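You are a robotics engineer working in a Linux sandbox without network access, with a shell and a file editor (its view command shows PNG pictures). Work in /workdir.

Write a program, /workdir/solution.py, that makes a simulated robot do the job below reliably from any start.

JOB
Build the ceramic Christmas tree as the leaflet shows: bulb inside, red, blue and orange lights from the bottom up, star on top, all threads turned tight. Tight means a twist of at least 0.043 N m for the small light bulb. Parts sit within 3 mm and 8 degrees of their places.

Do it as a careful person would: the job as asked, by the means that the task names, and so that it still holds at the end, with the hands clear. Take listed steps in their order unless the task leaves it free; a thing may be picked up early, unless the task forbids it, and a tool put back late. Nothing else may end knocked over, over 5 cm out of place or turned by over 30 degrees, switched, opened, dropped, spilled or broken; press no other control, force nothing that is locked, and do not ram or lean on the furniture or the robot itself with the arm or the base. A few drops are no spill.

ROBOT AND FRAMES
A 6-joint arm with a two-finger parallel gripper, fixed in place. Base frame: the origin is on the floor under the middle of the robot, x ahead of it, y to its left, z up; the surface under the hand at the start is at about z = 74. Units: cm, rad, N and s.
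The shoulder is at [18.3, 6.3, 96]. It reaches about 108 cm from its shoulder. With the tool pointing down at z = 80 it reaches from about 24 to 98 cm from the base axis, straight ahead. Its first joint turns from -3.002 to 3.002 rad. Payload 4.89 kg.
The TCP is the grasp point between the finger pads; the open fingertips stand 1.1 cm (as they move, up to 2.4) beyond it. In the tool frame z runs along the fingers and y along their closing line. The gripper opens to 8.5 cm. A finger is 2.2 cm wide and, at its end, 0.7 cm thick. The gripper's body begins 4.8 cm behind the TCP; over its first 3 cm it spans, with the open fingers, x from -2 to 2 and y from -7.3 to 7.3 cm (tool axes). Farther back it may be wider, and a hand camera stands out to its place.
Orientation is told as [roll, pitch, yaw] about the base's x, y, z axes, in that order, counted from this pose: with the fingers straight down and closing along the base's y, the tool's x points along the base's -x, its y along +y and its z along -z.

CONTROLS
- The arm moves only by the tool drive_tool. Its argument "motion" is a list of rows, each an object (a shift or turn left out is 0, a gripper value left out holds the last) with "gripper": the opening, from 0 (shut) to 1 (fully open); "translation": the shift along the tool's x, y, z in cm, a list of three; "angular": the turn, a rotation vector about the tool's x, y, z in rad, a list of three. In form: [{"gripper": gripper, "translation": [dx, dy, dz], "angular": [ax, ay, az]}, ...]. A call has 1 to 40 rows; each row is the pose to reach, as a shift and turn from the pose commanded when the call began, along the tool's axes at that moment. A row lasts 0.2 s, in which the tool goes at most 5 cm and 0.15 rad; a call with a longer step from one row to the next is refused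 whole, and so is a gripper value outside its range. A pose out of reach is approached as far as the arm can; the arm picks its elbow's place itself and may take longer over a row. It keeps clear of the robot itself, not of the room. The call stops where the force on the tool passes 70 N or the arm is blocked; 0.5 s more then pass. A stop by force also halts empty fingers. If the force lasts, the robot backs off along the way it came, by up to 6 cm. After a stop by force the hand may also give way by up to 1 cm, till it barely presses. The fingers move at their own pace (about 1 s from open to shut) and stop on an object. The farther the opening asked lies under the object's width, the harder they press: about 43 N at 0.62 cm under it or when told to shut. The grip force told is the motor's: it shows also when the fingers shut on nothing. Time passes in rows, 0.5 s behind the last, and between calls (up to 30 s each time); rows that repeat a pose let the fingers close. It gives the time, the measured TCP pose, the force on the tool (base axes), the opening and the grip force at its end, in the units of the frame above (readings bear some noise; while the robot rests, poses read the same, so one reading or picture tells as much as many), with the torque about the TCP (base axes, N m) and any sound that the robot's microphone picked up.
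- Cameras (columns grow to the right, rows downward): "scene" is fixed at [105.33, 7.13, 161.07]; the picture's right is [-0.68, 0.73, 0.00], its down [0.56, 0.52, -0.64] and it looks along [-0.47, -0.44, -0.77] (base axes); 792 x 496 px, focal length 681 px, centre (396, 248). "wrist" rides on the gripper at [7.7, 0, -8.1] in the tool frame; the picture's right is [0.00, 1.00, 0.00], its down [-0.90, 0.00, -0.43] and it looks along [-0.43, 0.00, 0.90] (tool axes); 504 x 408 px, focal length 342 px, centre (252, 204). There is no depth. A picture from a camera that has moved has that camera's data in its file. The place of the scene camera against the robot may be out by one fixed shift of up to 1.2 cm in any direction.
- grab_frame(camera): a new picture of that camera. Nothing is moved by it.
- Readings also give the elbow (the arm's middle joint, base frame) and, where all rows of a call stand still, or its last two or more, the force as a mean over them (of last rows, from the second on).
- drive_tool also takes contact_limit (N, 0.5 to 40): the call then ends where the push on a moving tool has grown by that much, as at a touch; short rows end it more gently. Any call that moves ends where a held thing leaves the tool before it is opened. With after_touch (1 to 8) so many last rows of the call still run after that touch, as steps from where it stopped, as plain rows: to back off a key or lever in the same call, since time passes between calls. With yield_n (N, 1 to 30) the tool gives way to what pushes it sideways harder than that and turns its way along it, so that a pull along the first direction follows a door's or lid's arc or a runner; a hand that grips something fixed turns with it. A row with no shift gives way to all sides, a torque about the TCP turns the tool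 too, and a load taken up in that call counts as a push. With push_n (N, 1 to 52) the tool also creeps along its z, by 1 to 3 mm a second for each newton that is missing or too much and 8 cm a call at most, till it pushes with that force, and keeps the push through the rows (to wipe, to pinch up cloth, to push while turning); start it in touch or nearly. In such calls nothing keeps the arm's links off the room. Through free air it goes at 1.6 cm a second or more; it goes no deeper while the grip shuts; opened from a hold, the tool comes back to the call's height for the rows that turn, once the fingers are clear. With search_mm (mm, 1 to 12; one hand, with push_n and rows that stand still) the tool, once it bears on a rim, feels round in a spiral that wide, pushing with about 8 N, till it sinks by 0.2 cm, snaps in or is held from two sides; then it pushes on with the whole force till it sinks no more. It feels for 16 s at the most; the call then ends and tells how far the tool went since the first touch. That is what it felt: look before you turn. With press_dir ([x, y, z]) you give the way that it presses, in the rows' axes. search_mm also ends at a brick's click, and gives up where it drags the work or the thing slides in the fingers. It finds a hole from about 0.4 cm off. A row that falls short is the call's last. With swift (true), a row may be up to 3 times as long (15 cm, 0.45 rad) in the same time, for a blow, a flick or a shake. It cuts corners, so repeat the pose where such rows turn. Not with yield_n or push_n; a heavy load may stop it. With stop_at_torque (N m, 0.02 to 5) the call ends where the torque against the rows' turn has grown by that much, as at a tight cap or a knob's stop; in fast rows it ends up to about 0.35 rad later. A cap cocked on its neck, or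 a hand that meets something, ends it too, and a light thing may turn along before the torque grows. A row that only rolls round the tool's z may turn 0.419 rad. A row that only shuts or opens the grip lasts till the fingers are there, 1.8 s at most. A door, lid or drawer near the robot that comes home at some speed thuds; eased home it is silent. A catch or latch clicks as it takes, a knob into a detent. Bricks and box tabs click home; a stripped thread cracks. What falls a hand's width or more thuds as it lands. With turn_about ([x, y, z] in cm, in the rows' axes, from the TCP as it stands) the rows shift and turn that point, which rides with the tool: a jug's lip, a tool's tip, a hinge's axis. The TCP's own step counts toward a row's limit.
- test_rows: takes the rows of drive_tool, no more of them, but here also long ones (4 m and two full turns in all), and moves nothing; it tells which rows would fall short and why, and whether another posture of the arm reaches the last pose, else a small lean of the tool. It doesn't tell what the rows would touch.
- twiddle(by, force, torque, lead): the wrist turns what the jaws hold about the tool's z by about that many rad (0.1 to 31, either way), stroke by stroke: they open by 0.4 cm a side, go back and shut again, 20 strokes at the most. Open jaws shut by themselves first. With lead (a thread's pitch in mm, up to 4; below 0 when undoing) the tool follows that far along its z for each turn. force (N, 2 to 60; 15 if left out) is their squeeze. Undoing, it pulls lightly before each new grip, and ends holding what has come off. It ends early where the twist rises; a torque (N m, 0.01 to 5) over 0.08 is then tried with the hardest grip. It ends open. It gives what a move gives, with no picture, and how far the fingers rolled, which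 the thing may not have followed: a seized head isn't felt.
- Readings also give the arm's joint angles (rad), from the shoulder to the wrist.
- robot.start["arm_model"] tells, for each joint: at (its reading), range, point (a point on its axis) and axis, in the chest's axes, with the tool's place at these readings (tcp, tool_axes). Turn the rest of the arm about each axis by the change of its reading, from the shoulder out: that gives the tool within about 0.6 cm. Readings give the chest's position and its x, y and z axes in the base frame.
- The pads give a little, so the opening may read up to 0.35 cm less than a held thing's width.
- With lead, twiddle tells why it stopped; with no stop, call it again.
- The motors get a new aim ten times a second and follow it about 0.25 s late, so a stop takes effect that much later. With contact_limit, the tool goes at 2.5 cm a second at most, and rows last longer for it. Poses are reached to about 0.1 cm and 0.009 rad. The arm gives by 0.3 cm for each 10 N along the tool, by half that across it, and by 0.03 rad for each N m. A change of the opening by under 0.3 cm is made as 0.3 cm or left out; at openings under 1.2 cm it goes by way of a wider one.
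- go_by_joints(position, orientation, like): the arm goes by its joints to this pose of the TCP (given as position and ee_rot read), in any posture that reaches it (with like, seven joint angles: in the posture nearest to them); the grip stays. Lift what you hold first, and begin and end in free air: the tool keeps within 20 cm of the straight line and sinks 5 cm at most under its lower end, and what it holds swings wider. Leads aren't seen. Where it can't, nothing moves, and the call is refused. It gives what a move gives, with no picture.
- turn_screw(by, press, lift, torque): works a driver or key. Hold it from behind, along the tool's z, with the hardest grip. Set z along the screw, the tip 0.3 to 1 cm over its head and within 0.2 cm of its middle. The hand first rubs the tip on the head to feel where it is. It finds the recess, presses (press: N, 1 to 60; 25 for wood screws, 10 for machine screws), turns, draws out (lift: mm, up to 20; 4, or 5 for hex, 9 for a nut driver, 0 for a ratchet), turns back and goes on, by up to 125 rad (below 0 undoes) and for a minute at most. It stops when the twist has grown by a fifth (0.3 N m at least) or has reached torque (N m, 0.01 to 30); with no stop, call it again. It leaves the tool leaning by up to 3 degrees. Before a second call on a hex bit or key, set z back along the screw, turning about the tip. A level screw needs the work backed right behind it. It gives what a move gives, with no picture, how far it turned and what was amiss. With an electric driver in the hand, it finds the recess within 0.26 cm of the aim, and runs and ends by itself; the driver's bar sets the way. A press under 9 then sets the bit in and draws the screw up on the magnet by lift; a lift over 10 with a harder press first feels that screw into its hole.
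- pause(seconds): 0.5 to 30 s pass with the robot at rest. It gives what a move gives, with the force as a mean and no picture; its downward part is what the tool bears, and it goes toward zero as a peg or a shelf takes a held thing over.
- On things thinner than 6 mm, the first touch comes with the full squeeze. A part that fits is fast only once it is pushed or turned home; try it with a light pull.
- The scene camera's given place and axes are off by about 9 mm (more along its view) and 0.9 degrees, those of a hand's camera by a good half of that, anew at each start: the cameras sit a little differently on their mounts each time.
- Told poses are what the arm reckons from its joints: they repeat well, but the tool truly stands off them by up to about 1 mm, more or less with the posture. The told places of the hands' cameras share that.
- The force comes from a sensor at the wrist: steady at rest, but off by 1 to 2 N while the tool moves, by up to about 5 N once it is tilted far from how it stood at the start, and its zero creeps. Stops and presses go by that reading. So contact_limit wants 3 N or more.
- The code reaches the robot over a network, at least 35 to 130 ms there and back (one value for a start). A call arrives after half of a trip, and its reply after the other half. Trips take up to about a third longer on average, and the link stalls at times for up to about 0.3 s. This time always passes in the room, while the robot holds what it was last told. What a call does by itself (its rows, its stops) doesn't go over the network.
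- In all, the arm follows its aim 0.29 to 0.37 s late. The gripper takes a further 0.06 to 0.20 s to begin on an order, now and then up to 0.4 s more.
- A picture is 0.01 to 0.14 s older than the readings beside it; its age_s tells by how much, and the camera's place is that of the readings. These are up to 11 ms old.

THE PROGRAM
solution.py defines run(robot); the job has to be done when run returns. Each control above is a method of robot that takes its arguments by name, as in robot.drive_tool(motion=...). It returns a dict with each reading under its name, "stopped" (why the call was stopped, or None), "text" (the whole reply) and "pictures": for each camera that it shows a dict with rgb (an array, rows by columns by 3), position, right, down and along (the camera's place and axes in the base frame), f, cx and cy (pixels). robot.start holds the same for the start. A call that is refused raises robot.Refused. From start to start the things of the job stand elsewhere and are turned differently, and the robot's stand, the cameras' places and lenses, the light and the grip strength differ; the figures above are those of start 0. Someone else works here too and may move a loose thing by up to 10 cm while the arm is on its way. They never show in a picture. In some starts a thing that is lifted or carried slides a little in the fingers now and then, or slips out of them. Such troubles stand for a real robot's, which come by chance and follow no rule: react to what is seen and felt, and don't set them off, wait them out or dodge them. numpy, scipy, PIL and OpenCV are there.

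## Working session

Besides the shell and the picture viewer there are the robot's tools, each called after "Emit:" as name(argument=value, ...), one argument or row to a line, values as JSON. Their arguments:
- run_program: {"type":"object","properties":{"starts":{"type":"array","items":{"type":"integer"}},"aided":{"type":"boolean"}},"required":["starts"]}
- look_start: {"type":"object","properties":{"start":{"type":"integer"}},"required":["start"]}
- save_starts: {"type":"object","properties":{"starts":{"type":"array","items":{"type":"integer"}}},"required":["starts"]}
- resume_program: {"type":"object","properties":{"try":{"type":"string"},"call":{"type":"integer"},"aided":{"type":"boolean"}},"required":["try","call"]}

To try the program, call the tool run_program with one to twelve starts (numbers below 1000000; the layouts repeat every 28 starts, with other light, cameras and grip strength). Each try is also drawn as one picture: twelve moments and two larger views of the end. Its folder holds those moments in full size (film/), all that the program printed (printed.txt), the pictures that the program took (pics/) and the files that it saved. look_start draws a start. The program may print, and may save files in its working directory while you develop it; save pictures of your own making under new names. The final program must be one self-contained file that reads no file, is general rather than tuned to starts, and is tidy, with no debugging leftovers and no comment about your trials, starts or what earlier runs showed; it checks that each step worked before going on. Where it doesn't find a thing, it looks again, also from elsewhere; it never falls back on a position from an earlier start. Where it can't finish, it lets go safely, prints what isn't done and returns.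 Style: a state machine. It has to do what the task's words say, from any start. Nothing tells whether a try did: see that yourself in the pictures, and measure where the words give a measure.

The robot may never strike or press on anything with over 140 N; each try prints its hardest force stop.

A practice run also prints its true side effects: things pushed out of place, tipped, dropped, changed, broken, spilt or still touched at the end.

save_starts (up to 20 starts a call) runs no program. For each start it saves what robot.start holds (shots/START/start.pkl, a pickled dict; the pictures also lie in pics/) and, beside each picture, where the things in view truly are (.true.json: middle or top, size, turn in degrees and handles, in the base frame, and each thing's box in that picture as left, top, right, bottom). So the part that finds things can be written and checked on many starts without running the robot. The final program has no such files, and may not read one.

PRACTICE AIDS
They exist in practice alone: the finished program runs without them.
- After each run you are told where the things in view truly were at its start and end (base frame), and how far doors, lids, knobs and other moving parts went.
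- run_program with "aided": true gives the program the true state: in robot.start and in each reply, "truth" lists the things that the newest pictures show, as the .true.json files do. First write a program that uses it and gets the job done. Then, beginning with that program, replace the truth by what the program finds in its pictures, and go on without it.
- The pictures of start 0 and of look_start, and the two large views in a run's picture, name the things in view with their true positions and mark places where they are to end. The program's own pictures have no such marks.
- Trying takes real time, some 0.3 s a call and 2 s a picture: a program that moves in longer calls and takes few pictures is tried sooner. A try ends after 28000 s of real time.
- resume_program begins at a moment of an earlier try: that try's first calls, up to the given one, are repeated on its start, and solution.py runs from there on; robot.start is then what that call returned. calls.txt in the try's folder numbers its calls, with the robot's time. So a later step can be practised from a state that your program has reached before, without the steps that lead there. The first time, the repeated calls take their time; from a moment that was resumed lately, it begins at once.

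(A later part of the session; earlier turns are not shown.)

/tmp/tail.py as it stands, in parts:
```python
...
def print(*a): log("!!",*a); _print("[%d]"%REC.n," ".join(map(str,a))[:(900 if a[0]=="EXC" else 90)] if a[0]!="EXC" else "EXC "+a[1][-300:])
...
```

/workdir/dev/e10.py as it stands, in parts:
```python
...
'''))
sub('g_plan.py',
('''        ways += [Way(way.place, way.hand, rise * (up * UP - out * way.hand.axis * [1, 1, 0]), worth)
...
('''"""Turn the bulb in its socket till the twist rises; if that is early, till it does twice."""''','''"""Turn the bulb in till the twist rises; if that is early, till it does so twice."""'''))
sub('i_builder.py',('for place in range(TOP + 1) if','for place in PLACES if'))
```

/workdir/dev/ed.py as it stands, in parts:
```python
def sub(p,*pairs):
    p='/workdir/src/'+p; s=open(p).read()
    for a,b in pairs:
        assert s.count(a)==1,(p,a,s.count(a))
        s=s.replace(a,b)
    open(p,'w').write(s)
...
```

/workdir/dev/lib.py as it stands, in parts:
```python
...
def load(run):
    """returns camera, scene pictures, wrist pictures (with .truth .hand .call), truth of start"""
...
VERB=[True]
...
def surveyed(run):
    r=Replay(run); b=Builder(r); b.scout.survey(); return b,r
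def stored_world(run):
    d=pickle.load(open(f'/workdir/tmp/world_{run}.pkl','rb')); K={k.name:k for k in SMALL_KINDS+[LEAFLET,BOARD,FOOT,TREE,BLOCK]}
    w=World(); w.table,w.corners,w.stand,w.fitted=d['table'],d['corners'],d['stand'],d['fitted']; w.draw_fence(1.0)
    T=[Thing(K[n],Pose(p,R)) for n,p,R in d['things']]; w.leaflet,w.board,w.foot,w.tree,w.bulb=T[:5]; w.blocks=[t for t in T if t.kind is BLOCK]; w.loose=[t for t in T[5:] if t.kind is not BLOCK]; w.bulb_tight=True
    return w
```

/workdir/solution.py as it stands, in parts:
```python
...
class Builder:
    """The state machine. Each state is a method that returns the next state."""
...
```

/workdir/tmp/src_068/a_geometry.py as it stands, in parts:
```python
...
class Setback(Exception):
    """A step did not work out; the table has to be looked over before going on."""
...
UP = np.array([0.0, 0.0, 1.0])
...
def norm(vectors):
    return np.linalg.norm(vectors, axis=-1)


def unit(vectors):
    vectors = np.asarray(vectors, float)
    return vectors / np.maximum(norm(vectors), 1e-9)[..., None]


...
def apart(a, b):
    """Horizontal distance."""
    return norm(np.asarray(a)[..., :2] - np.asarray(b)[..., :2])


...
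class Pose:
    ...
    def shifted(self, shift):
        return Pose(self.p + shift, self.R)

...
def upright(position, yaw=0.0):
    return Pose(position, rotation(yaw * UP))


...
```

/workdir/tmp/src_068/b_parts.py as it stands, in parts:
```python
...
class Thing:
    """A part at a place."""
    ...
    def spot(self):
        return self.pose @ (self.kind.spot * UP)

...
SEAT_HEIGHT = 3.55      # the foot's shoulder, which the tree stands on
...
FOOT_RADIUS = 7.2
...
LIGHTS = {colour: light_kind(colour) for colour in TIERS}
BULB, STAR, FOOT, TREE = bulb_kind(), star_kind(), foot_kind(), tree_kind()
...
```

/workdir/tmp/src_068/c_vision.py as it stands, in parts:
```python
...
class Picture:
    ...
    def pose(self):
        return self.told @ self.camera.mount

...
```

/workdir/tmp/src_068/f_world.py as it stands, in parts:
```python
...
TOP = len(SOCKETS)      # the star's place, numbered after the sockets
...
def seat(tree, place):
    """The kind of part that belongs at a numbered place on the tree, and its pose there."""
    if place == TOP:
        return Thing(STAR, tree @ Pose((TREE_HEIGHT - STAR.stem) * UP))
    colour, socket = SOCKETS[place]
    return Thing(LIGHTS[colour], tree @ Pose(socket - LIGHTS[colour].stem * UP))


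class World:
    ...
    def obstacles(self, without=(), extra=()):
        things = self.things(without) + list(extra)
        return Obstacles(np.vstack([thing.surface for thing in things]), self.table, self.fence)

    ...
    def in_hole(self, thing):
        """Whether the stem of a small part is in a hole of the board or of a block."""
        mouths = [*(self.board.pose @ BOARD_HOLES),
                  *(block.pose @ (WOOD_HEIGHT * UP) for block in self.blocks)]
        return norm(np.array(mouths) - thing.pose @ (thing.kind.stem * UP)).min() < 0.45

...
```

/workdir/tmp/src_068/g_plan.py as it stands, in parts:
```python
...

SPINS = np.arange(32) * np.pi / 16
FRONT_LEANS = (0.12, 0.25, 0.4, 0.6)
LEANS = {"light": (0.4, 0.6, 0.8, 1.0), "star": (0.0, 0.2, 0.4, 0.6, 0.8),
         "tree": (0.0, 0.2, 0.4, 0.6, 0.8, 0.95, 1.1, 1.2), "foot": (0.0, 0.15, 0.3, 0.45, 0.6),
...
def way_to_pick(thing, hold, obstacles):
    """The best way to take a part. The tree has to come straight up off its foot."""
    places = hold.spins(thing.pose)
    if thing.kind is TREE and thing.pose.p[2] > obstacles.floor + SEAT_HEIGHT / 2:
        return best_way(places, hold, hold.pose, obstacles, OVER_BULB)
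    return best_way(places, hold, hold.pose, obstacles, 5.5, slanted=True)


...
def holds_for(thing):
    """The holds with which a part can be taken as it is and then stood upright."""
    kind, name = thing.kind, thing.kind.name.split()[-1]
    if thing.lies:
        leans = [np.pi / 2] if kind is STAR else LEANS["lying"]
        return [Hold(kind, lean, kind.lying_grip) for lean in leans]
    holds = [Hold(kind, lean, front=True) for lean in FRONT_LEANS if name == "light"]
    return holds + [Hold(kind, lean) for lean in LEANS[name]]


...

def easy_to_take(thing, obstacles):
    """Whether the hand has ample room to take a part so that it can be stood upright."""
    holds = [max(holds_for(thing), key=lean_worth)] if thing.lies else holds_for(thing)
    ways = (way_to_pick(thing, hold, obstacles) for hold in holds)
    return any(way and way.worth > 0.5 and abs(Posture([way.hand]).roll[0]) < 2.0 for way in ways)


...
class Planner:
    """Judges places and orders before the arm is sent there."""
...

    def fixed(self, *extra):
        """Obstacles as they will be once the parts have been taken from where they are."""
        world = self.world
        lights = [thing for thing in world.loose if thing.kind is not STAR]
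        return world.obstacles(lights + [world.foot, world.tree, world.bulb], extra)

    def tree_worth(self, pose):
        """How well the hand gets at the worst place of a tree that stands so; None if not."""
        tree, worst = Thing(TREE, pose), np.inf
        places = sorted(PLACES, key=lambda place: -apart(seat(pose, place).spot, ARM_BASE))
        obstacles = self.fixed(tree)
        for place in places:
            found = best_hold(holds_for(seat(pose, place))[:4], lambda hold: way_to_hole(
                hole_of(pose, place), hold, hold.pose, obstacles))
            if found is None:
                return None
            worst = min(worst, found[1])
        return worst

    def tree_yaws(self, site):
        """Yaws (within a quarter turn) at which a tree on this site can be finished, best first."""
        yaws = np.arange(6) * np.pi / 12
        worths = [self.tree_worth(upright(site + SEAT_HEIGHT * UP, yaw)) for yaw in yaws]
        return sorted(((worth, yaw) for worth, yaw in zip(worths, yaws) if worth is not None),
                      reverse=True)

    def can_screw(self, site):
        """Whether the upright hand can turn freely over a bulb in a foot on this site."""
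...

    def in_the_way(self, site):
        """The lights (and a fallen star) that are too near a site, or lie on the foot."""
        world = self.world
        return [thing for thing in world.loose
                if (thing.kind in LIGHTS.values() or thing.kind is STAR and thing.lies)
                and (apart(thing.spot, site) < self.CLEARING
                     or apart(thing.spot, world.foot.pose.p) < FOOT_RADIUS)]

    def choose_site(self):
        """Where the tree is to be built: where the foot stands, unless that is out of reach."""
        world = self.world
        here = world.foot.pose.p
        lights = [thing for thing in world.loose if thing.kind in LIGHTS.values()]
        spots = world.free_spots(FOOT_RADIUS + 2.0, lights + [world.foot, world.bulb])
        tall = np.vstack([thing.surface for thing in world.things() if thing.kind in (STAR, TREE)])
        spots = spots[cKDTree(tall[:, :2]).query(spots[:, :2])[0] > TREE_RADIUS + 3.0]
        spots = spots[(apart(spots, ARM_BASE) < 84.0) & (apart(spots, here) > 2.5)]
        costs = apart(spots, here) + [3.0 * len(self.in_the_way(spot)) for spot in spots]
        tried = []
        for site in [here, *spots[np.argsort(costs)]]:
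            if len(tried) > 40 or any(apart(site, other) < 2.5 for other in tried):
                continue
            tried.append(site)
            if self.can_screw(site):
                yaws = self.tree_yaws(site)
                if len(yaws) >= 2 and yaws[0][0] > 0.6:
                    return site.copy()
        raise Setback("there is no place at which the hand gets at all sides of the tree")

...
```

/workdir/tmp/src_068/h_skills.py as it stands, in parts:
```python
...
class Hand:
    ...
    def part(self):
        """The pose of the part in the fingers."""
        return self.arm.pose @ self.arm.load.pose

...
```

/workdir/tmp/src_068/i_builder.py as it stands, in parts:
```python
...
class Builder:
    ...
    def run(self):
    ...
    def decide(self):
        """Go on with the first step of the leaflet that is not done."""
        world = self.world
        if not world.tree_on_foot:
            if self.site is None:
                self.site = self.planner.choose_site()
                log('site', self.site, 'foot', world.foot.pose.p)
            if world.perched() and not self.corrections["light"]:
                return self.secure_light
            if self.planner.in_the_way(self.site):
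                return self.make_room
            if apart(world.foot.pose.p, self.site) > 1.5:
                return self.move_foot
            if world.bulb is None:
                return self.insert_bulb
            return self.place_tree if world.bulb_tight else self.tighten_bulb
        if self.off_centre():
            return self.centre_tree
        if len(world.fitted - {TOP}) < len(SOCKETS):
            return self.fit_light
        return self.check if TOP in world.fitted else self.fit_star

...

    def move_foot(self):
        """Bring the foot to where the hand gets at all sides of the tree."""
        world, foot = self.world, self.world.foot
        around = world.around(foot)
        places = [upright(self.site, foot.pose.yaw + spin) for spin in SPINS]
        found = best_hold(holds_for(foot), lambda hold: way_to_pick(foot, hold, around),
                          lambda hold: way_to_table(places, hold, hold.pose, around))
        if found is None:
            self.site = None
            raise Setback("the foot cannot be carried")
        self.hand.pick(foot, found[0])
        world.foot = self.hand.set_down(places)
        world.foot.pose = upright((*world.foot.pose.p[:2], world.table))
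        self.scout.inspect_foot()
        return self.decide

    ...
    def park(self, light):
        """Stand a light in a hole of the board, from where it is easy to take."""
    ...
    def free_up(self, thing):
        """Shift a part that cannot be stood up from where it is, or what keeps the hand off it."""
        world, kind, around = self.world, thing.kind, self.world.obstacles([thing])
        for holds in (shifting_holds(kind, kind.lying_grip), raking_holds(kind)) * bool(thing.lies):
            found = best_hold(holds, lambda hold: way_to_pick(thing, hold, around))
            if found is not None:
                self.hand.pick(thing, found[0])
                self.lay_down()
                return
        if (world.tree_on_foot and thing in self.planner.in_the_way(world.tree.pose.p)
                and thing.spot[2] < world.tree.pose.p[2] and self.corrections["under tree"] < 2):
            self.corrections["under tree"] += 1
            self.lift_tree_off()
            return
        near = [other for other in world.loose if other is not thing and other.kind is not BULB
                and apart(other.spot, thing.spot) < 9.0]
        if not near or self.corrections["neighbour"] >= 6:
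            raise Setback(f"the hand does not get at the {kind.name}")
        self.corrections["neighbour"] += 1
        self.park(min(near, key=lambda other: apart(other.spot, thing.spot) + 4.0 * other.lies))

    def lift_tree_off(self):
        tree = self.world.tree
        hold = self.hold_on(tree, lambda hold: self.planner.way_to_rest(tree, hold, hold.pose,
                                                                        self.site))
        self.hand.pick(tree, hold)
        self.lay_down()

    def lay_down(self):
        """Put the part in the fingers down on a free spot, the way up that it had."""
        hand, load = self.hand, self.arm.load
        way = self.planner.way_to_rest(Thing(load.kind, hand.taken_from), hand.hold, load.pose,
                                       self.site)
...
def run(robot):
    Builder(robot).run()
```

View /tmp/a.png

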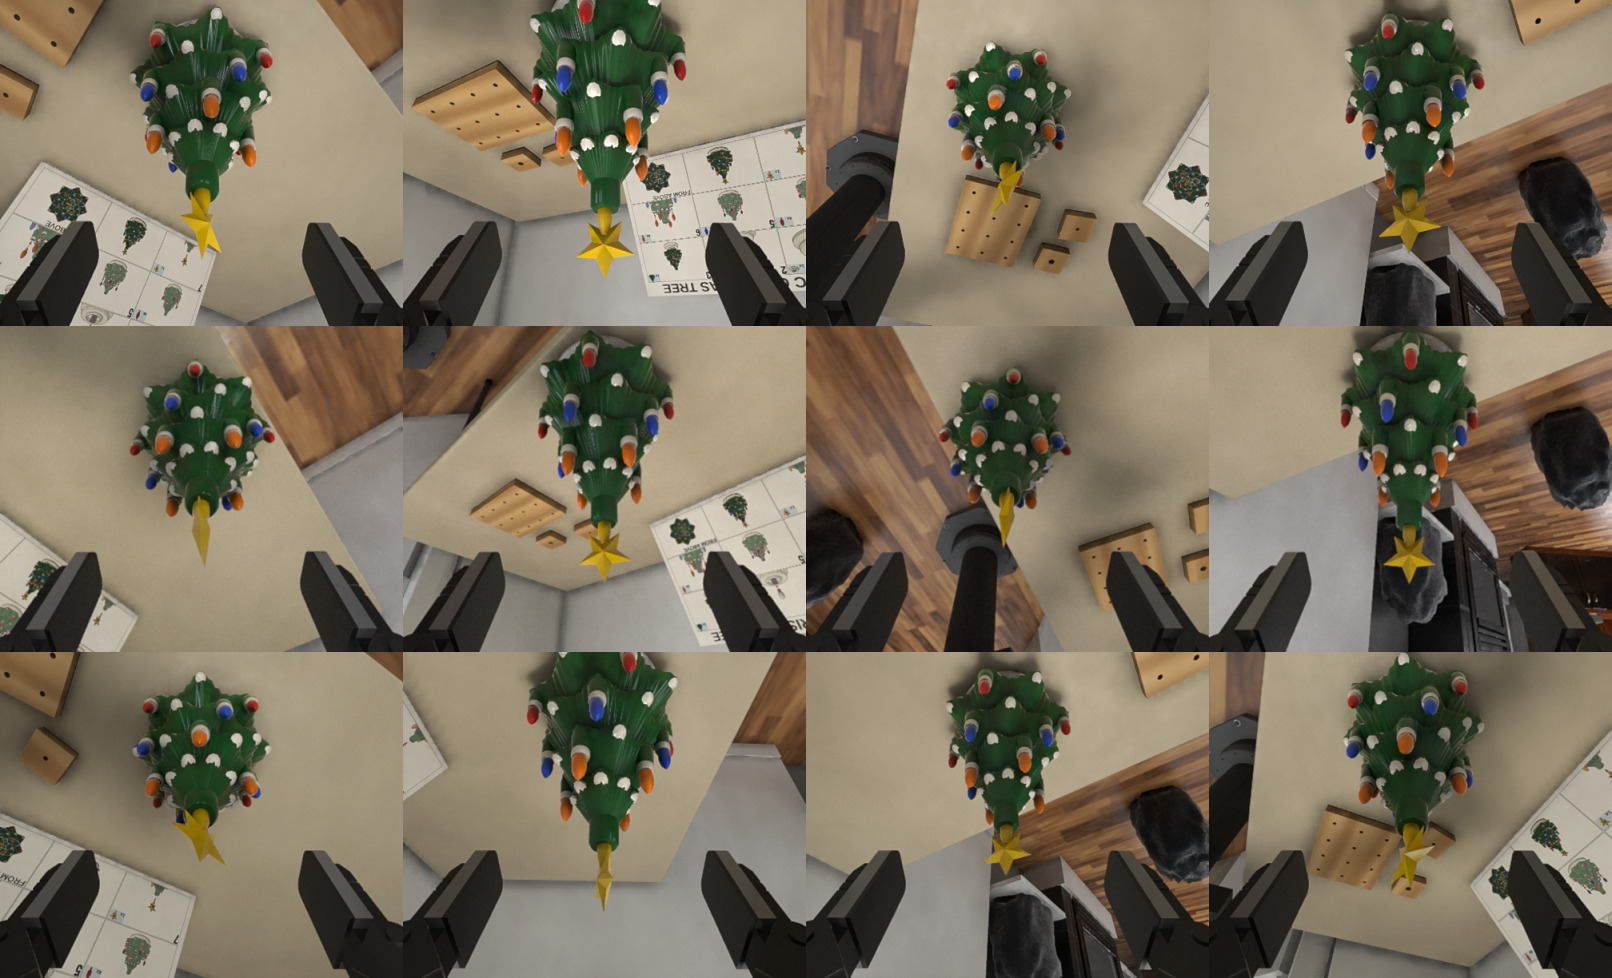

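```bash
cd /workdir; python - <<'E'
import glob,json,os,cv2,numpy as np
fs=sorted(glob.glob('/workdir/runs/069_start424/pics/*.png'))
idx=[i for i,f in enumerate(fs) if 'scene' in f]
print([(i,os.path.basename(fs[i])) for i in idx])
ims=[]
for i in idx[4:]:
    for f in fs[i-4:i]:
        im=cv2.resize(cv2.imread(f),(403,326),interpolation=cv2.INTER_AREA); cv2.putText(im,os.path.basename(f)[:3],(5,20),0,0.6,(0,255,255),2); ims.append(im)
cv2.imwrite('/tmp/a.png',np.vstack([np.hstack(ims[i:i+4]) for i in range(0,len(ims),4)]))
for f in fs[idx[-1]+15:idx[-1]+45]:
    d=json.load(open(f[:-3]+'json')); print(os.path.basename(f)[:3],np.round(d['position'],1),end='; ')
E
```

```text
[(0, '000_scene.png'), (2, '001_scene.png'), (3, '003_scene.png'), (4, '004_scene.png'), (97, '394_scene.png'), (119, '443_scene.png'), (140, '489_scene.png')]
520 [ 64.9 -65.  115. ]; 522 [ 59.4 -42.8 111.4]; 524 [ 41.5 -50.6 111. ]; 526 [ 40.  -73.7 117.4]; 528 [ 50.  -80.9  92.1]; 530 [ 51.1 -68.2  94.2]; 533 [ 52.9 -81.4  90.6]; 542 [ 27.9 -39.6  89.5]; 550 [ 29.7 -39.3  89.3]; 558 [ 29.6 -39.4  89.2]; 565 [ 29.7 -39.4  89.2]; 573 [ 26.2 -40.1  89.3]; 584 [ 29.7 -39.4  89.3]; 589 [ 29.8 -39.2  89.4]; 592 [ 29.6 -38.8  91.2]; 594 [ 27.  -47.5  93.8]; 598 [ 29.8 -39.3  91.4]; 606 [ 54.3 -76.6  99.5]; 612 [ 54.3 -76.6  99.6]; 615 [ 62.1 -54.8  93.2]; 618 [ 66.1 -42.   90.4]; 621 [ 63.1 -41.9  90.6]; 634 [ 50.9 -48.1 104.2]; 639 [ 51.  -48.1 104.2]; 642 [ 73.8 -43.2  92.5]; 644 [ 79.7 -52.5  88.7]; 648 [ 63.1 -39.8  90.6]; 656 [ 42.4 -65.6 104.4]; 661 [ 42.4 -65.4 104.2]; 664 [ 30.2 -63.   93.3]; 
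```

View /tmp/a.png

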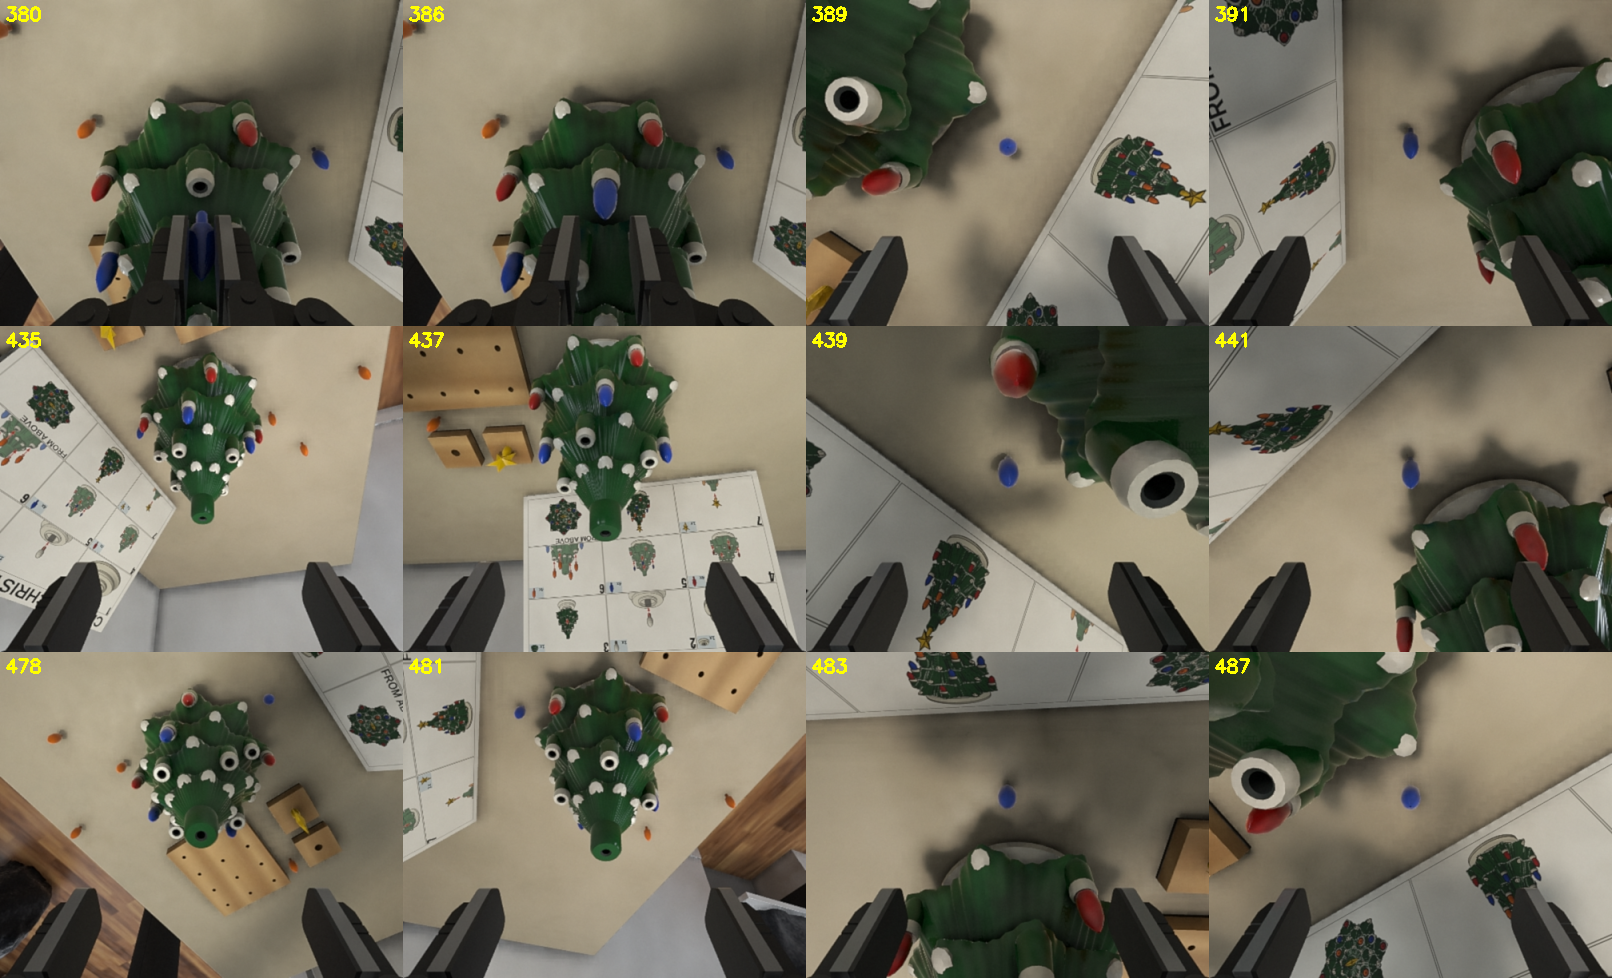

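```bash
cd /workdir; python - <<'E'
import glob,json,os,cv2,numpy as np
ims=[]
for n in (533,542,550,558,565,573,584,589):
    im=cv2.imread(f'/workdir/runs/069_start424/pics/{n}_wrist.png')[130:408,110:394]; im=cv2.resize(im,None,fx=1.4,fy=1.4,interpolation=cv2.INTER_CUBIC); cv2.putText(im,str(n),(5,20),0,0.6,(0,255,255),2); ims.append(im)
cv2.imwrite('/tmp/a.png',np.vstack([np.hstack(ims[i:i+4]) for i in range(0,len(ims),4)]))
E
cd dev; cat > mkworlds.py <<'E'
from lib import *
from multiprocessing import Pool
def one(run):
    VERB[0]=False
    try: b,r=surveyed(run)
    except (End,Setback) as e: return f'{run} {e!r}'
    w=b.world
    T=[w.leaflet,w.board,w.foot,w.tree,w.foot]+w.blocks+w.loose
    pickle.dump(dict(table=w.table,corners=w.corners,stand=w.stand,fitted=set(),things=[(t.kind.name,t.pose.p,t.pose.R) for t in T]),open(f'/workdir/tmp/world_s{int(run.split("start")[1])%28}.pkl','wb'))
    return f'{run} {int(run.split("start")[1])%28} {len(w.loose)}'
if __name__=='__main__':
    runs={}
    for d in sorted(glob.glob('/workdir/runs/06[0-5]_*')): runs[int(d.split('start')[1])%28]=os.path.basename(d)
    print(sorted(runs))
    with Pool(2) as P:
        for o in P.imap(one,list(runs.values())): print(o,flush=True)
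E
time SRC=/workdir/tmp/src_064 timeout 560 python mkworlds.py 2>&1 | grep -v differs | tr '\n' ';'
```

```text
[0, 1, 2, 3, 4, 5, 7, 8, 10, 16, 17, 18, 19, 20, 21, 22, 23, 24, 25, 26, 27];060_start315 End();065_start346 10 14;061_start1024 End();063_start333 25 14;063_start329 21 14;063_start337 1 14;065_start356 20 14;065_start338 2 14;062_start325 17 14;063_start326 18 14;063_start327 19 14;063_start330 22 14;063_start331 23 14;063_start332 24 14;065_start362 26 14;063_start335 27 14;065_start392 0 14;065_start339 3 14;065_start340 4 14;065_start341 5 14;065_start400 8 14;DIVERGED 4 drive_tool grab_frame;DIVERGED 4 drive_tool grab_frame;
real	3m31.567s
user	6m31.740s
sys	0m1.948s
```

View /tmp/a.png

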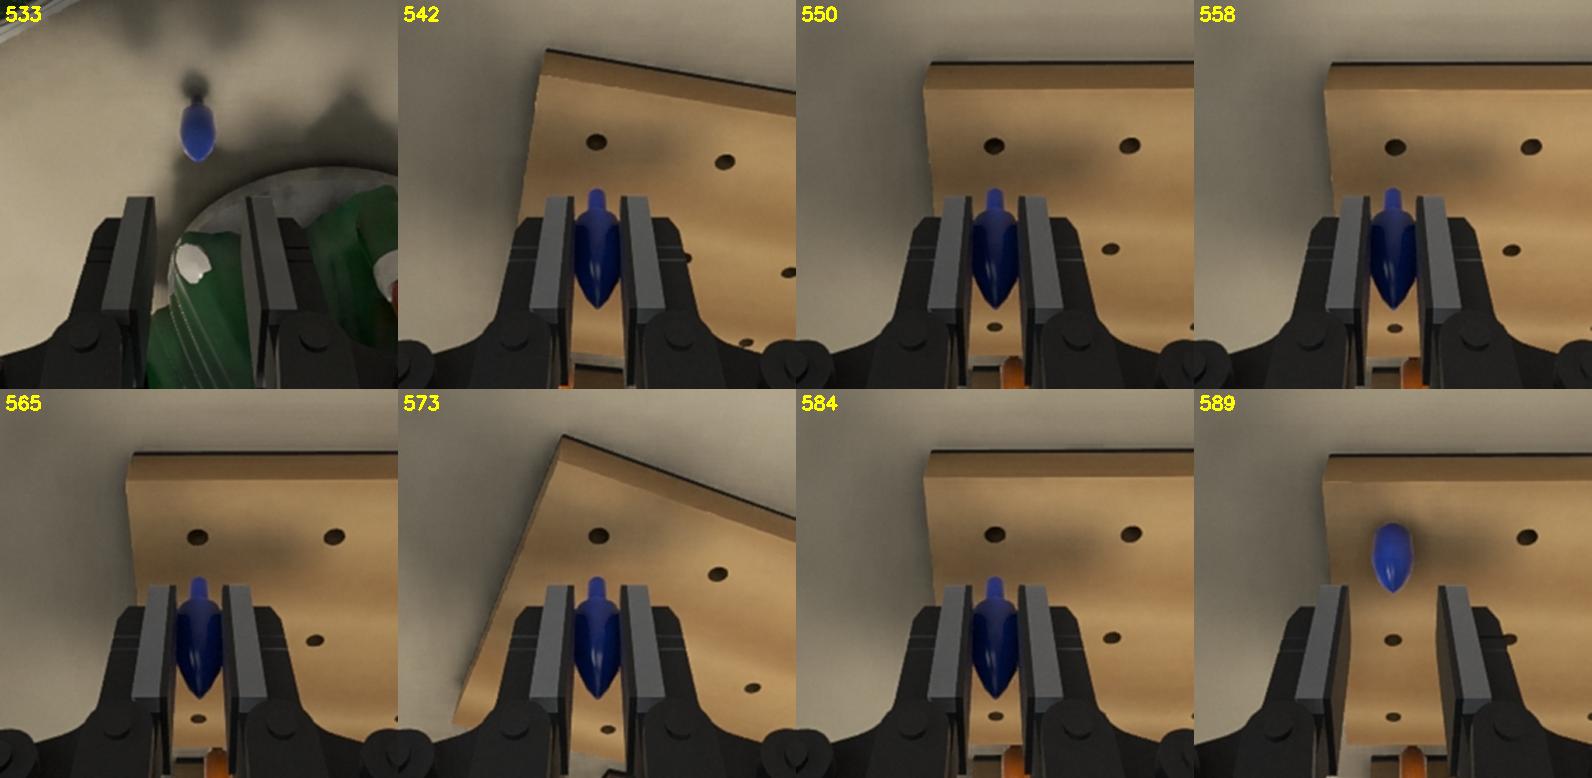

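```bash
cd /workdir/dev; cat > q43.py <<'E'
from lib import *
VERB[0]=False
def room(thing,obs):
    ws=[way_to_pick(thing,h,obs) for h in holds_for(thing)]
    return max([w.worth for w in ws if w],default=-1)
def finished(site):
    poses=[upright(site+SEAT_HEIGHT*UP,yaw) for yaw in np.arange(6)*np.pi/12]
    return [Thing(TREE,p) for p in poses]+[seat(p,k) for p in poses for k in range(TOP)]
for f in sorted(glob.glob('/workdir/tmp/world_s[0-9]*.pkl')):
    name=f.split('world_')[1][:-4]
    w=stored_world(name); w.bulb=None; w.bulb_tight=False; pl=Planner(w)
    t=time.time(); sites=[pl.choose_site()]; t1=time.time()-t
    if name=='s4': sites.append(np.array([55.2,-61,w.table]))
    for site in sites:
        t=time.time()
        obs=pl.fixed(*finished(site)); itw=pl.in_the_way(site)
        out=[]
        for th in w.loose:
            if th.kind in LIGHTS.values() and th not in itw and apart(th.spot,site)<24: out.append((round(float(apart(th.spot,site)),1),round(float(room(th,obs)),2)))
        star=[t_ for t_ in w.loose if t_.kind is STAR][0]
        so=w.obstacles(w.loose+[w.foot,w.tree],finished(site))
        print(name,site[:2],'park',len(itw),sorted(out),'star',round(float(apart(star.spot,site)),1),round(float(room(star,so)),2),'t %.1f %.1f'%(t1,time.time()-t),flush=True)
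E
time python q43.py
```

```text
s0 [ 69.75 -44.  ] park 1 [(11.9, 1.15), (12.8, 1.15), (15.2, 1.15), (16.2, 1.13)] star 22.9 0.95 t 11.3 2.3
s1 [ 56.75 -58.5 ] park 5 [(11.8, 1.14), (12.0, 1.13), (14.9, 1.15), (15.0, 1.13), (15.3, 1.15), (16.0, 0.94), (18.9, 1.15)] star 19.9 1.0 t 14.0 4.9
s10 [ 62.25 -53.5 ] park 2 [(12.7, 1.14), (12.9, 1.15), (20.1, 0.95)] star 27.7 0.86 t 6.5 1.6
s17 [ 74.75 -34.5 ] park 3 [(12.6, 1.1), (13.2, 1.15), (13.2, 1.15), (17.9, 1.15), (19.8, 1.15)] star 29.1 0.89 t 5.8 3.7
s18 [ 62.25 -51.5 ] park 1 [(12.4, -1.0), (13.3, 1.15), (14.2, 1.1), (17.0, 1.15), (17.2, 1.15), (21.4, 1.15), (21.9, 1.12), (22.5, 1.15)] star 20.8 0.9 t 8.1 2.2
s19 [ 58.07 -40.11] park 1 [(12.4, 1.12), (12.9, 1.14), (14.0, 1.07), (15.6, 1.1)] star 23.4 0.95 t 4.6 3.0
s2 [ 62.25 -50.5 ] park 0 [(15.4, 0.87), (15.6, 1.15), (15.6, 1.15), (15.9, 1.15), (18.5, 1.13), (20.1, 1.15), (23.3, 1.15)] star 14.8 0.9 t 12.9 6.7
s20 [ 62.25 -52.5 ] park 2 [(11.8, 1.15), (13.2, 1.13), (15.0, 1.13), (19.4, 1.15), (21.9, 1.15)] star 25.2 0.9 t 10.5 2.8
s21 [ 60.8  -53.53] park 1 [(13.5, 1.15), (15.1, 1.12), (17.2, 1.15), (17.4, 1.15), (20.2, 1.15)] star 15.0 0.88 t 3.8 8.1
s22 [ 62.68 -44.09] park 0 [(17.2, 1.1), (17.2, 1.13), (17.3, 1.15), (17.9, 1.15), (19.7, 1.15), (20.7, 1.15)] star 36.8 0.91 t 5.7 7.7
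s23 [ 64.75 -45.  ] park 2 [(11.7, 1.07), (19.7, 1.15), (23.0, 1.15)] star 23.9 0.94 t 16.7 2.0
s24 [ 67.57 -42.45] park 0 [(13.0, 1.13), (16.5, 1.15), (22.1, 1.15)] star 40.5 0.91 t 5.3 3.2
s25 [ 58.65 -14.51] park 2 [(14.9, 1.1), (17.1, 1.1), (17.8, 1.13), (18.0, 1.15), (19.6, 1.11), (21.1, 1.15), (22.4, 1.15)] star 26.6 0.95 t 4.8 4.4
s26 [ 71.75 -42.5 ] park 2 [(12.4, 1.15), (14.4, 1.14), (15.4, 1.11), (15.7, 1.15), (18.8, 0.95), (21.1, 1.13), (22.5, 1.15)] star 21.5 0.93 t 4.1 3.9
s27 [ 62.75 -51.  ] park 2 [(12.0, 1.12), (14.3, 1.14), (14.5, 1.13), (22.0, 1.15)] star 26.7 0.9 t 7.0 1.8
s3 [ 69.75 -44.  ] park 1 [(13.0, 1.15), (17.5, 1.15), (18.2, 1.15)] star 38.9 0.93 t 12.9 1.4
s4 [ 61.75 -54.5 ] park 2 [(14.1, 1.12), (17.7, 1.15), (18.0, 1.15), (18.8, 1.15), (22.2, 1.15), (22.4, 1.15), (22.8, 1.13)] star 25.6 0.95 t 8.2 3.8
s4 [ 55.2 -61. ] park 1 [(11.7, 0.19), (11.9, 1.12), (13.4, 1.1), (13.5, 0.73), (20.7, 1.15), (22.3, 1.15), (23.7, 1.15)] star 16.7 0.95 t 8.2 3.9
s5 [ 62.25 -51.  ] park 2 [(12.2, 1.09), (15.4, 1.15), (18.3, 1.14), (18.8, 1.15), (19.0, 1.15), (21.4, 1.15)] star 18.5 0.95 t 16.2 6.3
s8 [ 67.25 -42.  ] park 2 [(12.3, 1.09), (14.0, 1.13), (14.7, 1.15), (15.1, 1.13), (15.8, 1.15), (19.1, 1.15), (22.4, 0.61), (22.5, 1.15), (22.7, 1.15)] star 28.1 0.96 t 26.8 4.2
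real	4m24.331s
user	4m23.818s
sys	0m0.123s
```

```bash
cd /workdir/dev; python - <<'E'
from ed import *
sub('g_plan.py',
('''SPINS = np.arange(32) * np.pi / 16
''','''SPINS = np.arange(32) * np.pi / 16
TREE_YAWS = np.arange(6) * np.pi / 12       # the tree is the same after a quarter turn
'''),
('''def easy_to_take(thing, obstacles):''','''def gets_at(thing, obstacles, least_worth=-np.inf):
    """Whether the hand can take a part so that it can be stood upright."""
    ways = (way_to_pick(thing, hold, obstacles) for hold in holds_for(thing))
    return any(way and way.worth > least_worth for way in ways)


def easy_to_take(thing, obstacles):'''),
('''    def fixed(self, *extra):
        """Obstacles as they will be once the parts have been taken from where they are."""
        world = self.world
        lights = [thing for thing in world.loose if thing.kind is not STAR]
        return world.obstacles(lights + [world.foot, world.tree, world.bulb], extra)
''','''    def fixed(self, extra, without=()):
        """Obstacles as they will be once the parts have been taken from where they are."""
        world = self.world
        lights = [thing for thing in world.loose if thing.kind is not STAR]
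        return world.obstacles(lights + [world.foot, world.tree, world.bulb, *without], extra)
'''),
('self.fixed(tree)','self.fixed([tree])'),
('''        yaws = np.arange(6) * np.pi / 12
        worths = [self.tree_worth(upright(site + SEAT_HEIGHT * UP, yaw)) for yaw in yaws]
        return sorted(((worth, yaw) for worth, yaw in zip(worths, yaws) if worth is not None),
''','''        worths = [self.tree_worth(upright(site + SEAT_HEIGHT * UP, yaw)) for yaw in TREE_YAWS]
        return sorted(((worth, yaw) for worth, yaw in zip(worths, TREE_YAWS) if worth is not None),
'''),
('''    def in_the_way(self, site):
        """The lights (and a fallen star) that are too near a site, or lie on the foot."""
        world = self.world
        return [thing for thing in world.loose
                if (thing.kind in LIGHTS.values() or thing.kind is STAR and thing.lies)
                and (apart(thing.spot, site) < self.CLEARING
                     or apart(thing.spot, world.foot.pose.p) < FOOT_RADIUS)]
''','''    def parkable(self):
        """The lights, and the star if it has fallen."""
        return [thing for thing in self.world.loose
                if thing.kind in LIGHTS.values() or thing.kind is STAR and thing.lies]

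    def in_the_way(self, site):
        """The parts to be parked because they are too near a site, or lie on the foot."""
        return [thing for thing in self.parkable() if apart(thing.spot, site) < self.CLEARING
                or apart(thing.spot, self.world.foot.pose.p) < FOOT_RADIUS]

    def hems_in(self, site, thing):
        """Whether a tree with its lights on this site may leave little room to take a part."""
        if apart(thing.spot, site) > 20.0:
            return False
        trees = [Thing(TREE, upright(site + SEAT_HEIGHT * UP, yaw)) for yaw in TREE_YAWS]
        lights = [seat(tree.pose, place) for tree in trees for place in range(TOP)]
        return not gets_at(thing, self.fixed(trees + lights, [thing]), 0.6)

    def hemmed_in(self, site):
        """The parts to be parked because the hand gets at them only before the tree comes."""
        world = self.world
        return [thing for thing in self.parkable()
                if not world.in_hole(thing) and self.hems_in(site, thing)
                and (thing.lies or gets_at(thing, world.obstacles([thing])))]
'''),
('''        tried = []
''','''        stars, tried = [thing for thing in world.loose if thing.kind is STAR and not thing.lies], []
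'''),
('''            if self.can_screw(site):''','''            if self.can_screw(site) and not any(self.hems_in(site, star) for star in stars):'''))
sub('i_builder.py',
('''                return self.make_room
''','''                return self.make_room
            if self.corrections["hemmed in"] < 4 and self.planner.hemmed_in(self.site):
                return self.clear_corner
'''),
('''    def move_foot(self):''','''    def clear_corner(self):
        """Stand a light that the tree would keep the hand from in the board."""
        self.corrections["hemmed in"] += 1
        self.park(min(self.planner.hemmed_in(self.site), key=lambda light: light.lies))
        return self.decide

    def move_foot(self):'''),
('''        if (world.tree_on_foot and thing in self.planner.in_the_way(world.tree.pose.p)
                and thing.spot[2] < world.tree.pose.p[2] and self.corrections["under tree"] < 2):
            self.corrections["under tree"] += 1
            self.lift_tree_off()
            return
        near = [other for other in world.loose if other is not thing and other.kind is not BULB
                and apart(other.spot, thing.spot) < 9.0]
        if not near or self.corrections["neighbour"] >= 6:
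            raise Setback(f"the hand does not get at the {kind.name}")
        self.corrections["neighbour"] += 1
        self.park(min(near, key=lambda other: apart(other.spot, thing.spot) + 4.0 * other.lies))

    def lift_tree_off(self):
        tree = self.world.tree
''','''        near = [other for other in world.loose if other is not thing and other.kind is not BULB
                and apart(other.spot, thing.spot) < 9.0 and self.corrections["neighbour"] < 6]
        if (world.tree_on_foot and self.corrections["lifted"] < 2
                and thing.spot[2] < world.tree.pose.p[2]
                and (thing in self.planner.in_the_way(world.foot.pose.p)
                     or not near and thing in self.planner.hemmed_in(world.foot.pose.p, False))):
            self.lift_tree_off()
        elif near:
            self.corrections["neighbour"] += 1
            self.park(min(near, key=lambda other: apart(other.spot, thing.spot) + 4.0 * other.lies))
        else:
            raise Setback(f"the hand does not get at the {kind.name}")

    def lift_tree_off(self):
        tree = self.world.tree
        self.corrections["lifted"] += 1
        self.corrections["hemmed in"] = 0
'''))
# the tree is left out of the 'can be taken' test once it is on its foot
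sub('g_plan.py',('''        world = self.world
        return [thing for thing in self.parkable()
                if not world.in_hole(thing) and self.hems_in(site, thing)
                and (thing.lies or gets_at(thing, world.obstacles([thing])))]
''','''        world = self.world
        away = [world.tree] * bool(world.tree_on_foot)
        return [thing for thing in self.parkable()
                if not world.in_hole(thing) and self.hems_in(site, thing)
                and (thing.lies or gets_at(thing, world.obstacles([thing] + away)))]
'''))
sub('i_builder.py',('hemmed_in(world.foot.pose.p, False)','hemmed_in(world.foot.pose.p)'))
E
sed -n '/def free_up/,/def lay_down/p' ../src/i_builder.py
cat > q44.py <<'E'
"""foot pushed towards the star; and the two hemmed-in cases"""
from lib import *
from multiprocessing import Pool
VERB[0]=False
def fresh(name):
    w=stored_world(name); w.bulb=None; w.bulb_tight=False; return w,Planner(w)
def one(name):
    w,pl=fresh(name); star=[t for t in w.loose if t.kind is STAR][0]
    d=(star.spot-w.foot.pose.p)*[1,1,0]; step=min(10,norm(d)-11.0)
    w.foot.pose=w.foot.pose.shifted(unit(d)*step)
    t=time.time()
    try: site=pl.choose_site()
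    except Setback as e: return f'{name} {e}'
    return f'{name} foot-star {apart(star.spot,w.foot.pose.p):.1f} hems {pl.hems_in(w.foot.pose.p,star)} site moved {apart(site,w.foot.pose.p):.1f} site-star {apart(site,star.spot):.1f} hemmed {[t.kind.name for t in pl.hemmed_in(site) if t not in pl.in_the_way(site)]} t {time.time()-t:.0f}'
if __name__=='__main__':
    for name,xy in (('s4',(55.2,-61)),('s18',(62.25,-51.5)),('s0',(69.75,-44)),('s8',(67.25,-42))):
        w,pl=fresh(name); site=np.array([*xy,w.table]); t=time.time()
        print(name,[(t_.kind.name,t_.spot) for t_ in pl.hemmed_in(site) if t_ not in pl.in_the_way(site)],'%.1f'%(time.time()-t))
    names=[f.split('world_')[1][:-4] for f in sorted(glob.glob('/workdir/tmp/world_s[0-9]*.pkl'))]
    with Pool(2) as P:
        for o in P.imap(one,names): print(o,flush=True)
E
time timeout 500 python q44.py
```

```text
    def free_up(self, thing):
        """Shift a part that cannot be stood up from where it is, or what keeps the hand off it."""
        world, kind, around = self.world, thing.kind, self.world.obstacles([thing])
        for holds in (shifting_holds(kind, kind.lying_grip), raking_holds(kind)) * bool(thing.lies):
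            found = best_hold(holds, lambda hold: way_to_pick(thing, hold, around))
            if found is not None:
                self.hand.pick(thing, found[0])
                self.lay_down()
                return
        near = [other for other in world.loose if other is not thing and other.kind is not BULB
                and apart(other.spot, thing.spot) < 9.0 and self.corrections["neighbour"] < 6]
        if (world.tree_on_foot and self.corrections["lifted"] < 2
                and thing.spot[2] < world.tree.pose.p[2]
                and (thing in self.planner.in_the_way(world.foot.pose.p)
                     or not near and thing in self.planner.hemmed_in(world.foot.pose.p))):
            self.lift_tree_off()
        elif near:
            self.corrections["neighbour"] += 1
            self.park(min(near, key=lambda other: apart(other.spot, thing.spot) + 4.0 * other.lies))
        else:
            raise Setback(f"the hand does not get at the {kind.name}")

    def lift_tree_off(self):
        tree = self.world.tree
        self.corrections["lifted"] += 1
        self.corrections["hemmed in"] = 0
        hold = self.hold_on(tree, lambda hold: self.planner.way_to_rest(tree, hold, hold.pose,
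                                                                        self.site))
        self.hand.pick(tree, hold)
        self.lay_down()

    def lay_down(self):
s4 [('blue light', array([ 56.54, -72.6 ,  76.07]))] 1.1
s18 [('red light', array([ 69.13, -61.78,  76.11]))] 1.2
s0 [] 0.5
s8 [] 1.3
s0 foot-star 11.1 hems True site moved 3.6 site-star 14.6 hemmed [] t 6
s1 foot-star 13.7 hems False site moved 8.5 site-star 20.7 hemmed [] t 9
s10 foot-star 17.1 hems False site moved 3.2 site-star 18.2 hemmed [] t 8
s17 foot-star 11.4 hems False site moved 13.7 site-star 17.0 hemmed [] t 16
s18 foot-star 18.0 hems False site moved 2.9 site-star 18.7 hemmed ['red light'] t 9
s19 foot-star 13.4 hems False site moved 0.0 site-star 13.4 hemmed [] t 9
s2 foot-star 11.0 hems True site moved 4.3 site-star 15.1 hemmed [] t 5
s20 foot-star 14.0 hems False site moved 3.8 site-star 14.8 hemmed [] t 9
s21 foot-star 11.0 hems True site moved 3.8 site-star 14.8 hemmed [] t 5
s22 foot-star 26.8 hems False site moved 0.0 site-star 26.8 hemmed [] t 7
s23 foot-star 13.5 hems False site moved 14.4 site-star 25.1 hemmed [] t 29
s24 foot-star 30.5 hems False site moved 0.0 site-star 30.5 hemmed [] t 6
s25 foot-star 16.6 hems False site moved 0.0 site-star 16.6 hemmed [] t 9
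s26 foot-star 13.7 hems False site moved 6.0 site-star 17.3 hemmed [] t 12
s27 foot-star 13.3 hems False site moved 3.3 site-star 16.6 hemmed [] t 10
s3 foot-star 22.1 hems False site moved 4.7 site-star 26.1 hemmed [] t 10
s4 foot-star 18.1 hems False site moved 11.4 site-star 25.6 hemmed [] t 9
s5 foot-star 11.3 hems True site moved 4.0 site-star 14.7 hemmed [] t 7
s8 foot-star 16.3 hems False site moved 0.0 site-star 16.3 hemmed ['red light'] t 6
real	1m38.423s
user	3m1.049s
sys	0m0.198s
```

```bash
cd /workdir; sed -n '/^class Obstacles/,/def gaps/p' src/d_arm.py; cat > dev/x_hem.py <<'E'
FALLBACK = True
_choose = Planner.choose_site
def _forced(self):
    return np.array([55.2, -61.0, self.world.table])
Planner.choose_site = _forced
if FALLBACK:
    _init = Builder.__init__
    def _init2(self, robot):
        _init(self, robot); self.corrections["hemmed in"] = 4
    Builder.__init__ = _init2
    _wtp = way_to_pick
    def way_to_pick(thing, hold, obstacles):
        kd = [v for v in vars(obstacles).values() if isinstance(v, cKDTree)][0]
        if (thing.kind in LIGHTS.values() and apart(thing.spot, np.array([56.5, -72.8, 0])) < 1
                and kd.query([55.2, -61.0, 95.0])[0] < 3):
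            return None
        return _wtp(thing, hold, obstacles)
E
cat dev/build.py | head -30; cat dev/rec.py | head -40; python dev/build.py /workdir/dev/rec.py /workdir/dev/x_hem.py
```

```text
class Obstacles:
    """Points on things, a level below which nothing may go, and a fence that keeps off walls."""

    FAR = 3.0

    def __init__(self, points, floor, fence):
        self.points, self.floor, self.fence = cKDTree(points), floor, fence

    def ball_gaps(self, centres, radii, raised=0.0):
        """The least gap for each row of spheres, up to FAR."""
        radii = np.broadcast_to(radii, centres.shape[1])
        gaps = np.minimum(centres[..., 2] - self.floor - raised, self.fence.depth(centres))
        for group in (radii < 1.5, radii >= 1.5):
            if group.any():
                gaps[:, group] = np.minimum(gaps[:, group], self.points.query(
                    centres[:, group], distance_upper_bound=radii[group].max() + self.FAR)[0])
        return np.minimum((gaps - radii).min(1), self.FAR)

    def gaps(self, poses, opening, load=None, raised=0.0):
"""build.py [tail.py] : concatenates src parts (and a dev tail) into solution.py; without tails the log lines are left out"""
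import glob,sys,re
text=''.join(open(f).read() for f in sorted(glob.glob('/workdir/src/[a-z]_*.py')))
if len(sys.argv)==1: text=re.sub(r'(?m)^ *log\(.*\n','',text)
for t in sys.argv[1:]: text+='\n\n'+open(t).read()
open('/workdir/solution.py','w').write(text.rstrip('\n')+'\n')
compile(text,'solution','exec'); print(len(text.split('\n')),'lines')
import pickle as _pk, time as _tm, traceback as _tb
class Recorder:
    def __init__(s,robot):
        s.r=robot; s.start=robot.start; s.Refused=robot.Refused; s.log=[('start',{},s.slim(robot.start))]; s.n=0
    def slim(s,rep):
        rep=dict(rep)
        if rep.get('pictures'):
            rep['pictures']={k:{**v,'rgb':cv2.imencode('.png',np.ascontiguousarray(v['rgb']))[1]} for k,v in rep['pictures'].items()}
        return rep
    def __getattr__(s,name):
        def call(**kw):
            rep=getattr(s.r,name)(**kw); s.n+=1; s.log.append((name,kw,s.slim(rep))); return rep
        return call
    def save(s): _pk.dump(s.log,open('log.pkl','wb'))
_LOG=[]
def log(*a): _LOG.append('[%d] '%REC.n+' '.join(str(x) for x in a))
_print=print
def print(*a): log("!!",*a); _print("[%d]"%REC.n," ".join(map(str,a))[:(900 if a[0]=="EXC" else 90)] if a[0]!="EXC" else "EXC "+a[1][-300:])
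_run=run
def run(robot):
    global REC
    np.set_printoptions(precision=2,suppress=True,linewidth=170)
    REC=Recorder(robot); t=_tm.process_time()
    try: _run(REC)
    except Exception: print('EXC',_tb.format_exc())
    finally: REC.save(); open('log.txt','w').write('\n'.join(_LOG)+'\n'); _print('cpu %.0f calls %d'%(_tm.process_time()-t,REC.n))
2757 lines
```

Emit:
run_program(
  starts=[424],
  aided=true,
)

```text
start 424: the program ran to its end; ended at 1250 s after 550 calls; force stops 0; side effects: none; picture: runs/070_start424/film.png
truly, at the start (base frame, cm): ceramic tree foot middle [67.8, -63.8, 76.8], turned 87.0 degrees; ceramic tree middle [94.1, -59.1, 83.9], turned 29.0 degrees; red peg light middle [45.7, -39.4, 75.9], turned 71.0 degrees; red peg light middle [48.9, -73.1, 75.9], turned -25.0 degrees; red peg light middle [53.9, -38.9, 75.9], turned -9.0 degrees; red peg light middle [51.9, -64.8, 75.9], turned -162.0 degrees; blue peg light middle [28.4, -78.4, 75.9], turned 12.0 degrees; blue peg light middle [35.3, -87.4, 75.9], turned 70.0 degrees; blue peg light middle [45.4, -70.5, 75.9], turned 138.0 degrees; blue peg light middle [56.5, -72.8, 75.9], turned 86.0 degrees; orange peg light middle [61.2, -50.9, 75.9], turned 68.0 degrees; orange peg light middle [69.7, -46.2, 75.9], turned -1.0 degrees; orange peg light middle [57.5, -37.2, 75.9], turned 77.0 degrees; orange peg light middle [30.7, -62.8, 75.9], turned 10.0 degrees; tree star middle [39.9, -67.8, 78.1], turned 180.0 degrees; small light bulb middle [52.5, -49.5, 75.1], turned -100.0 degrees
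truly, at the end (base frame, cm): ceramic tree foot middle [55.2, -61.0, 76.8], turned 88.0 degrees; ceramic tree middle [55.2, -61.0, 87.5], turned -31.0 degrees; red peg light middle [48.0, -56.8, 81.9], turned 97.0 degrees; red peg light middle [51.0, -68.2, 81.9], turned 22.0 degrees; red peg light middle [59.5, -53.9, 81.9], turned -73.0 degrees; red peg light middle [62.4, -65.2, 81.9], turned 61.0 degrees; blue peg light middle [54.3, -67.3, 86.9], turned 172.0 degrees; blue peg light middle [49.0, -60.1, 86.9], turned 96.0 degrees; blue peg light middle [56.1, -54.8, 86.9], turned 63.0 degrees; blue peg light middle [61.5, -61.8, 86.9], turned -49.0 degrees; orange peg light middle [54.2, -56.7, 91.5], turned 82.0 degrees; orange peg light middle [50.9, -62.1, 91.5], turned 58.0 degrees; orange peg light middle [56.4, -65.3, 91.5], turned -133.0 degrees; orange peg light middle [59.5, -59.8, 91.5], turned -64.0 degrees; tree star middle [55.3, -61.0, 99.6], turned 150.0 degrees; star holder middle [39.9, -67.8, 75.0], turned 180.0 degrees
[550] The tree is built.
cpu 104 calls 550
```

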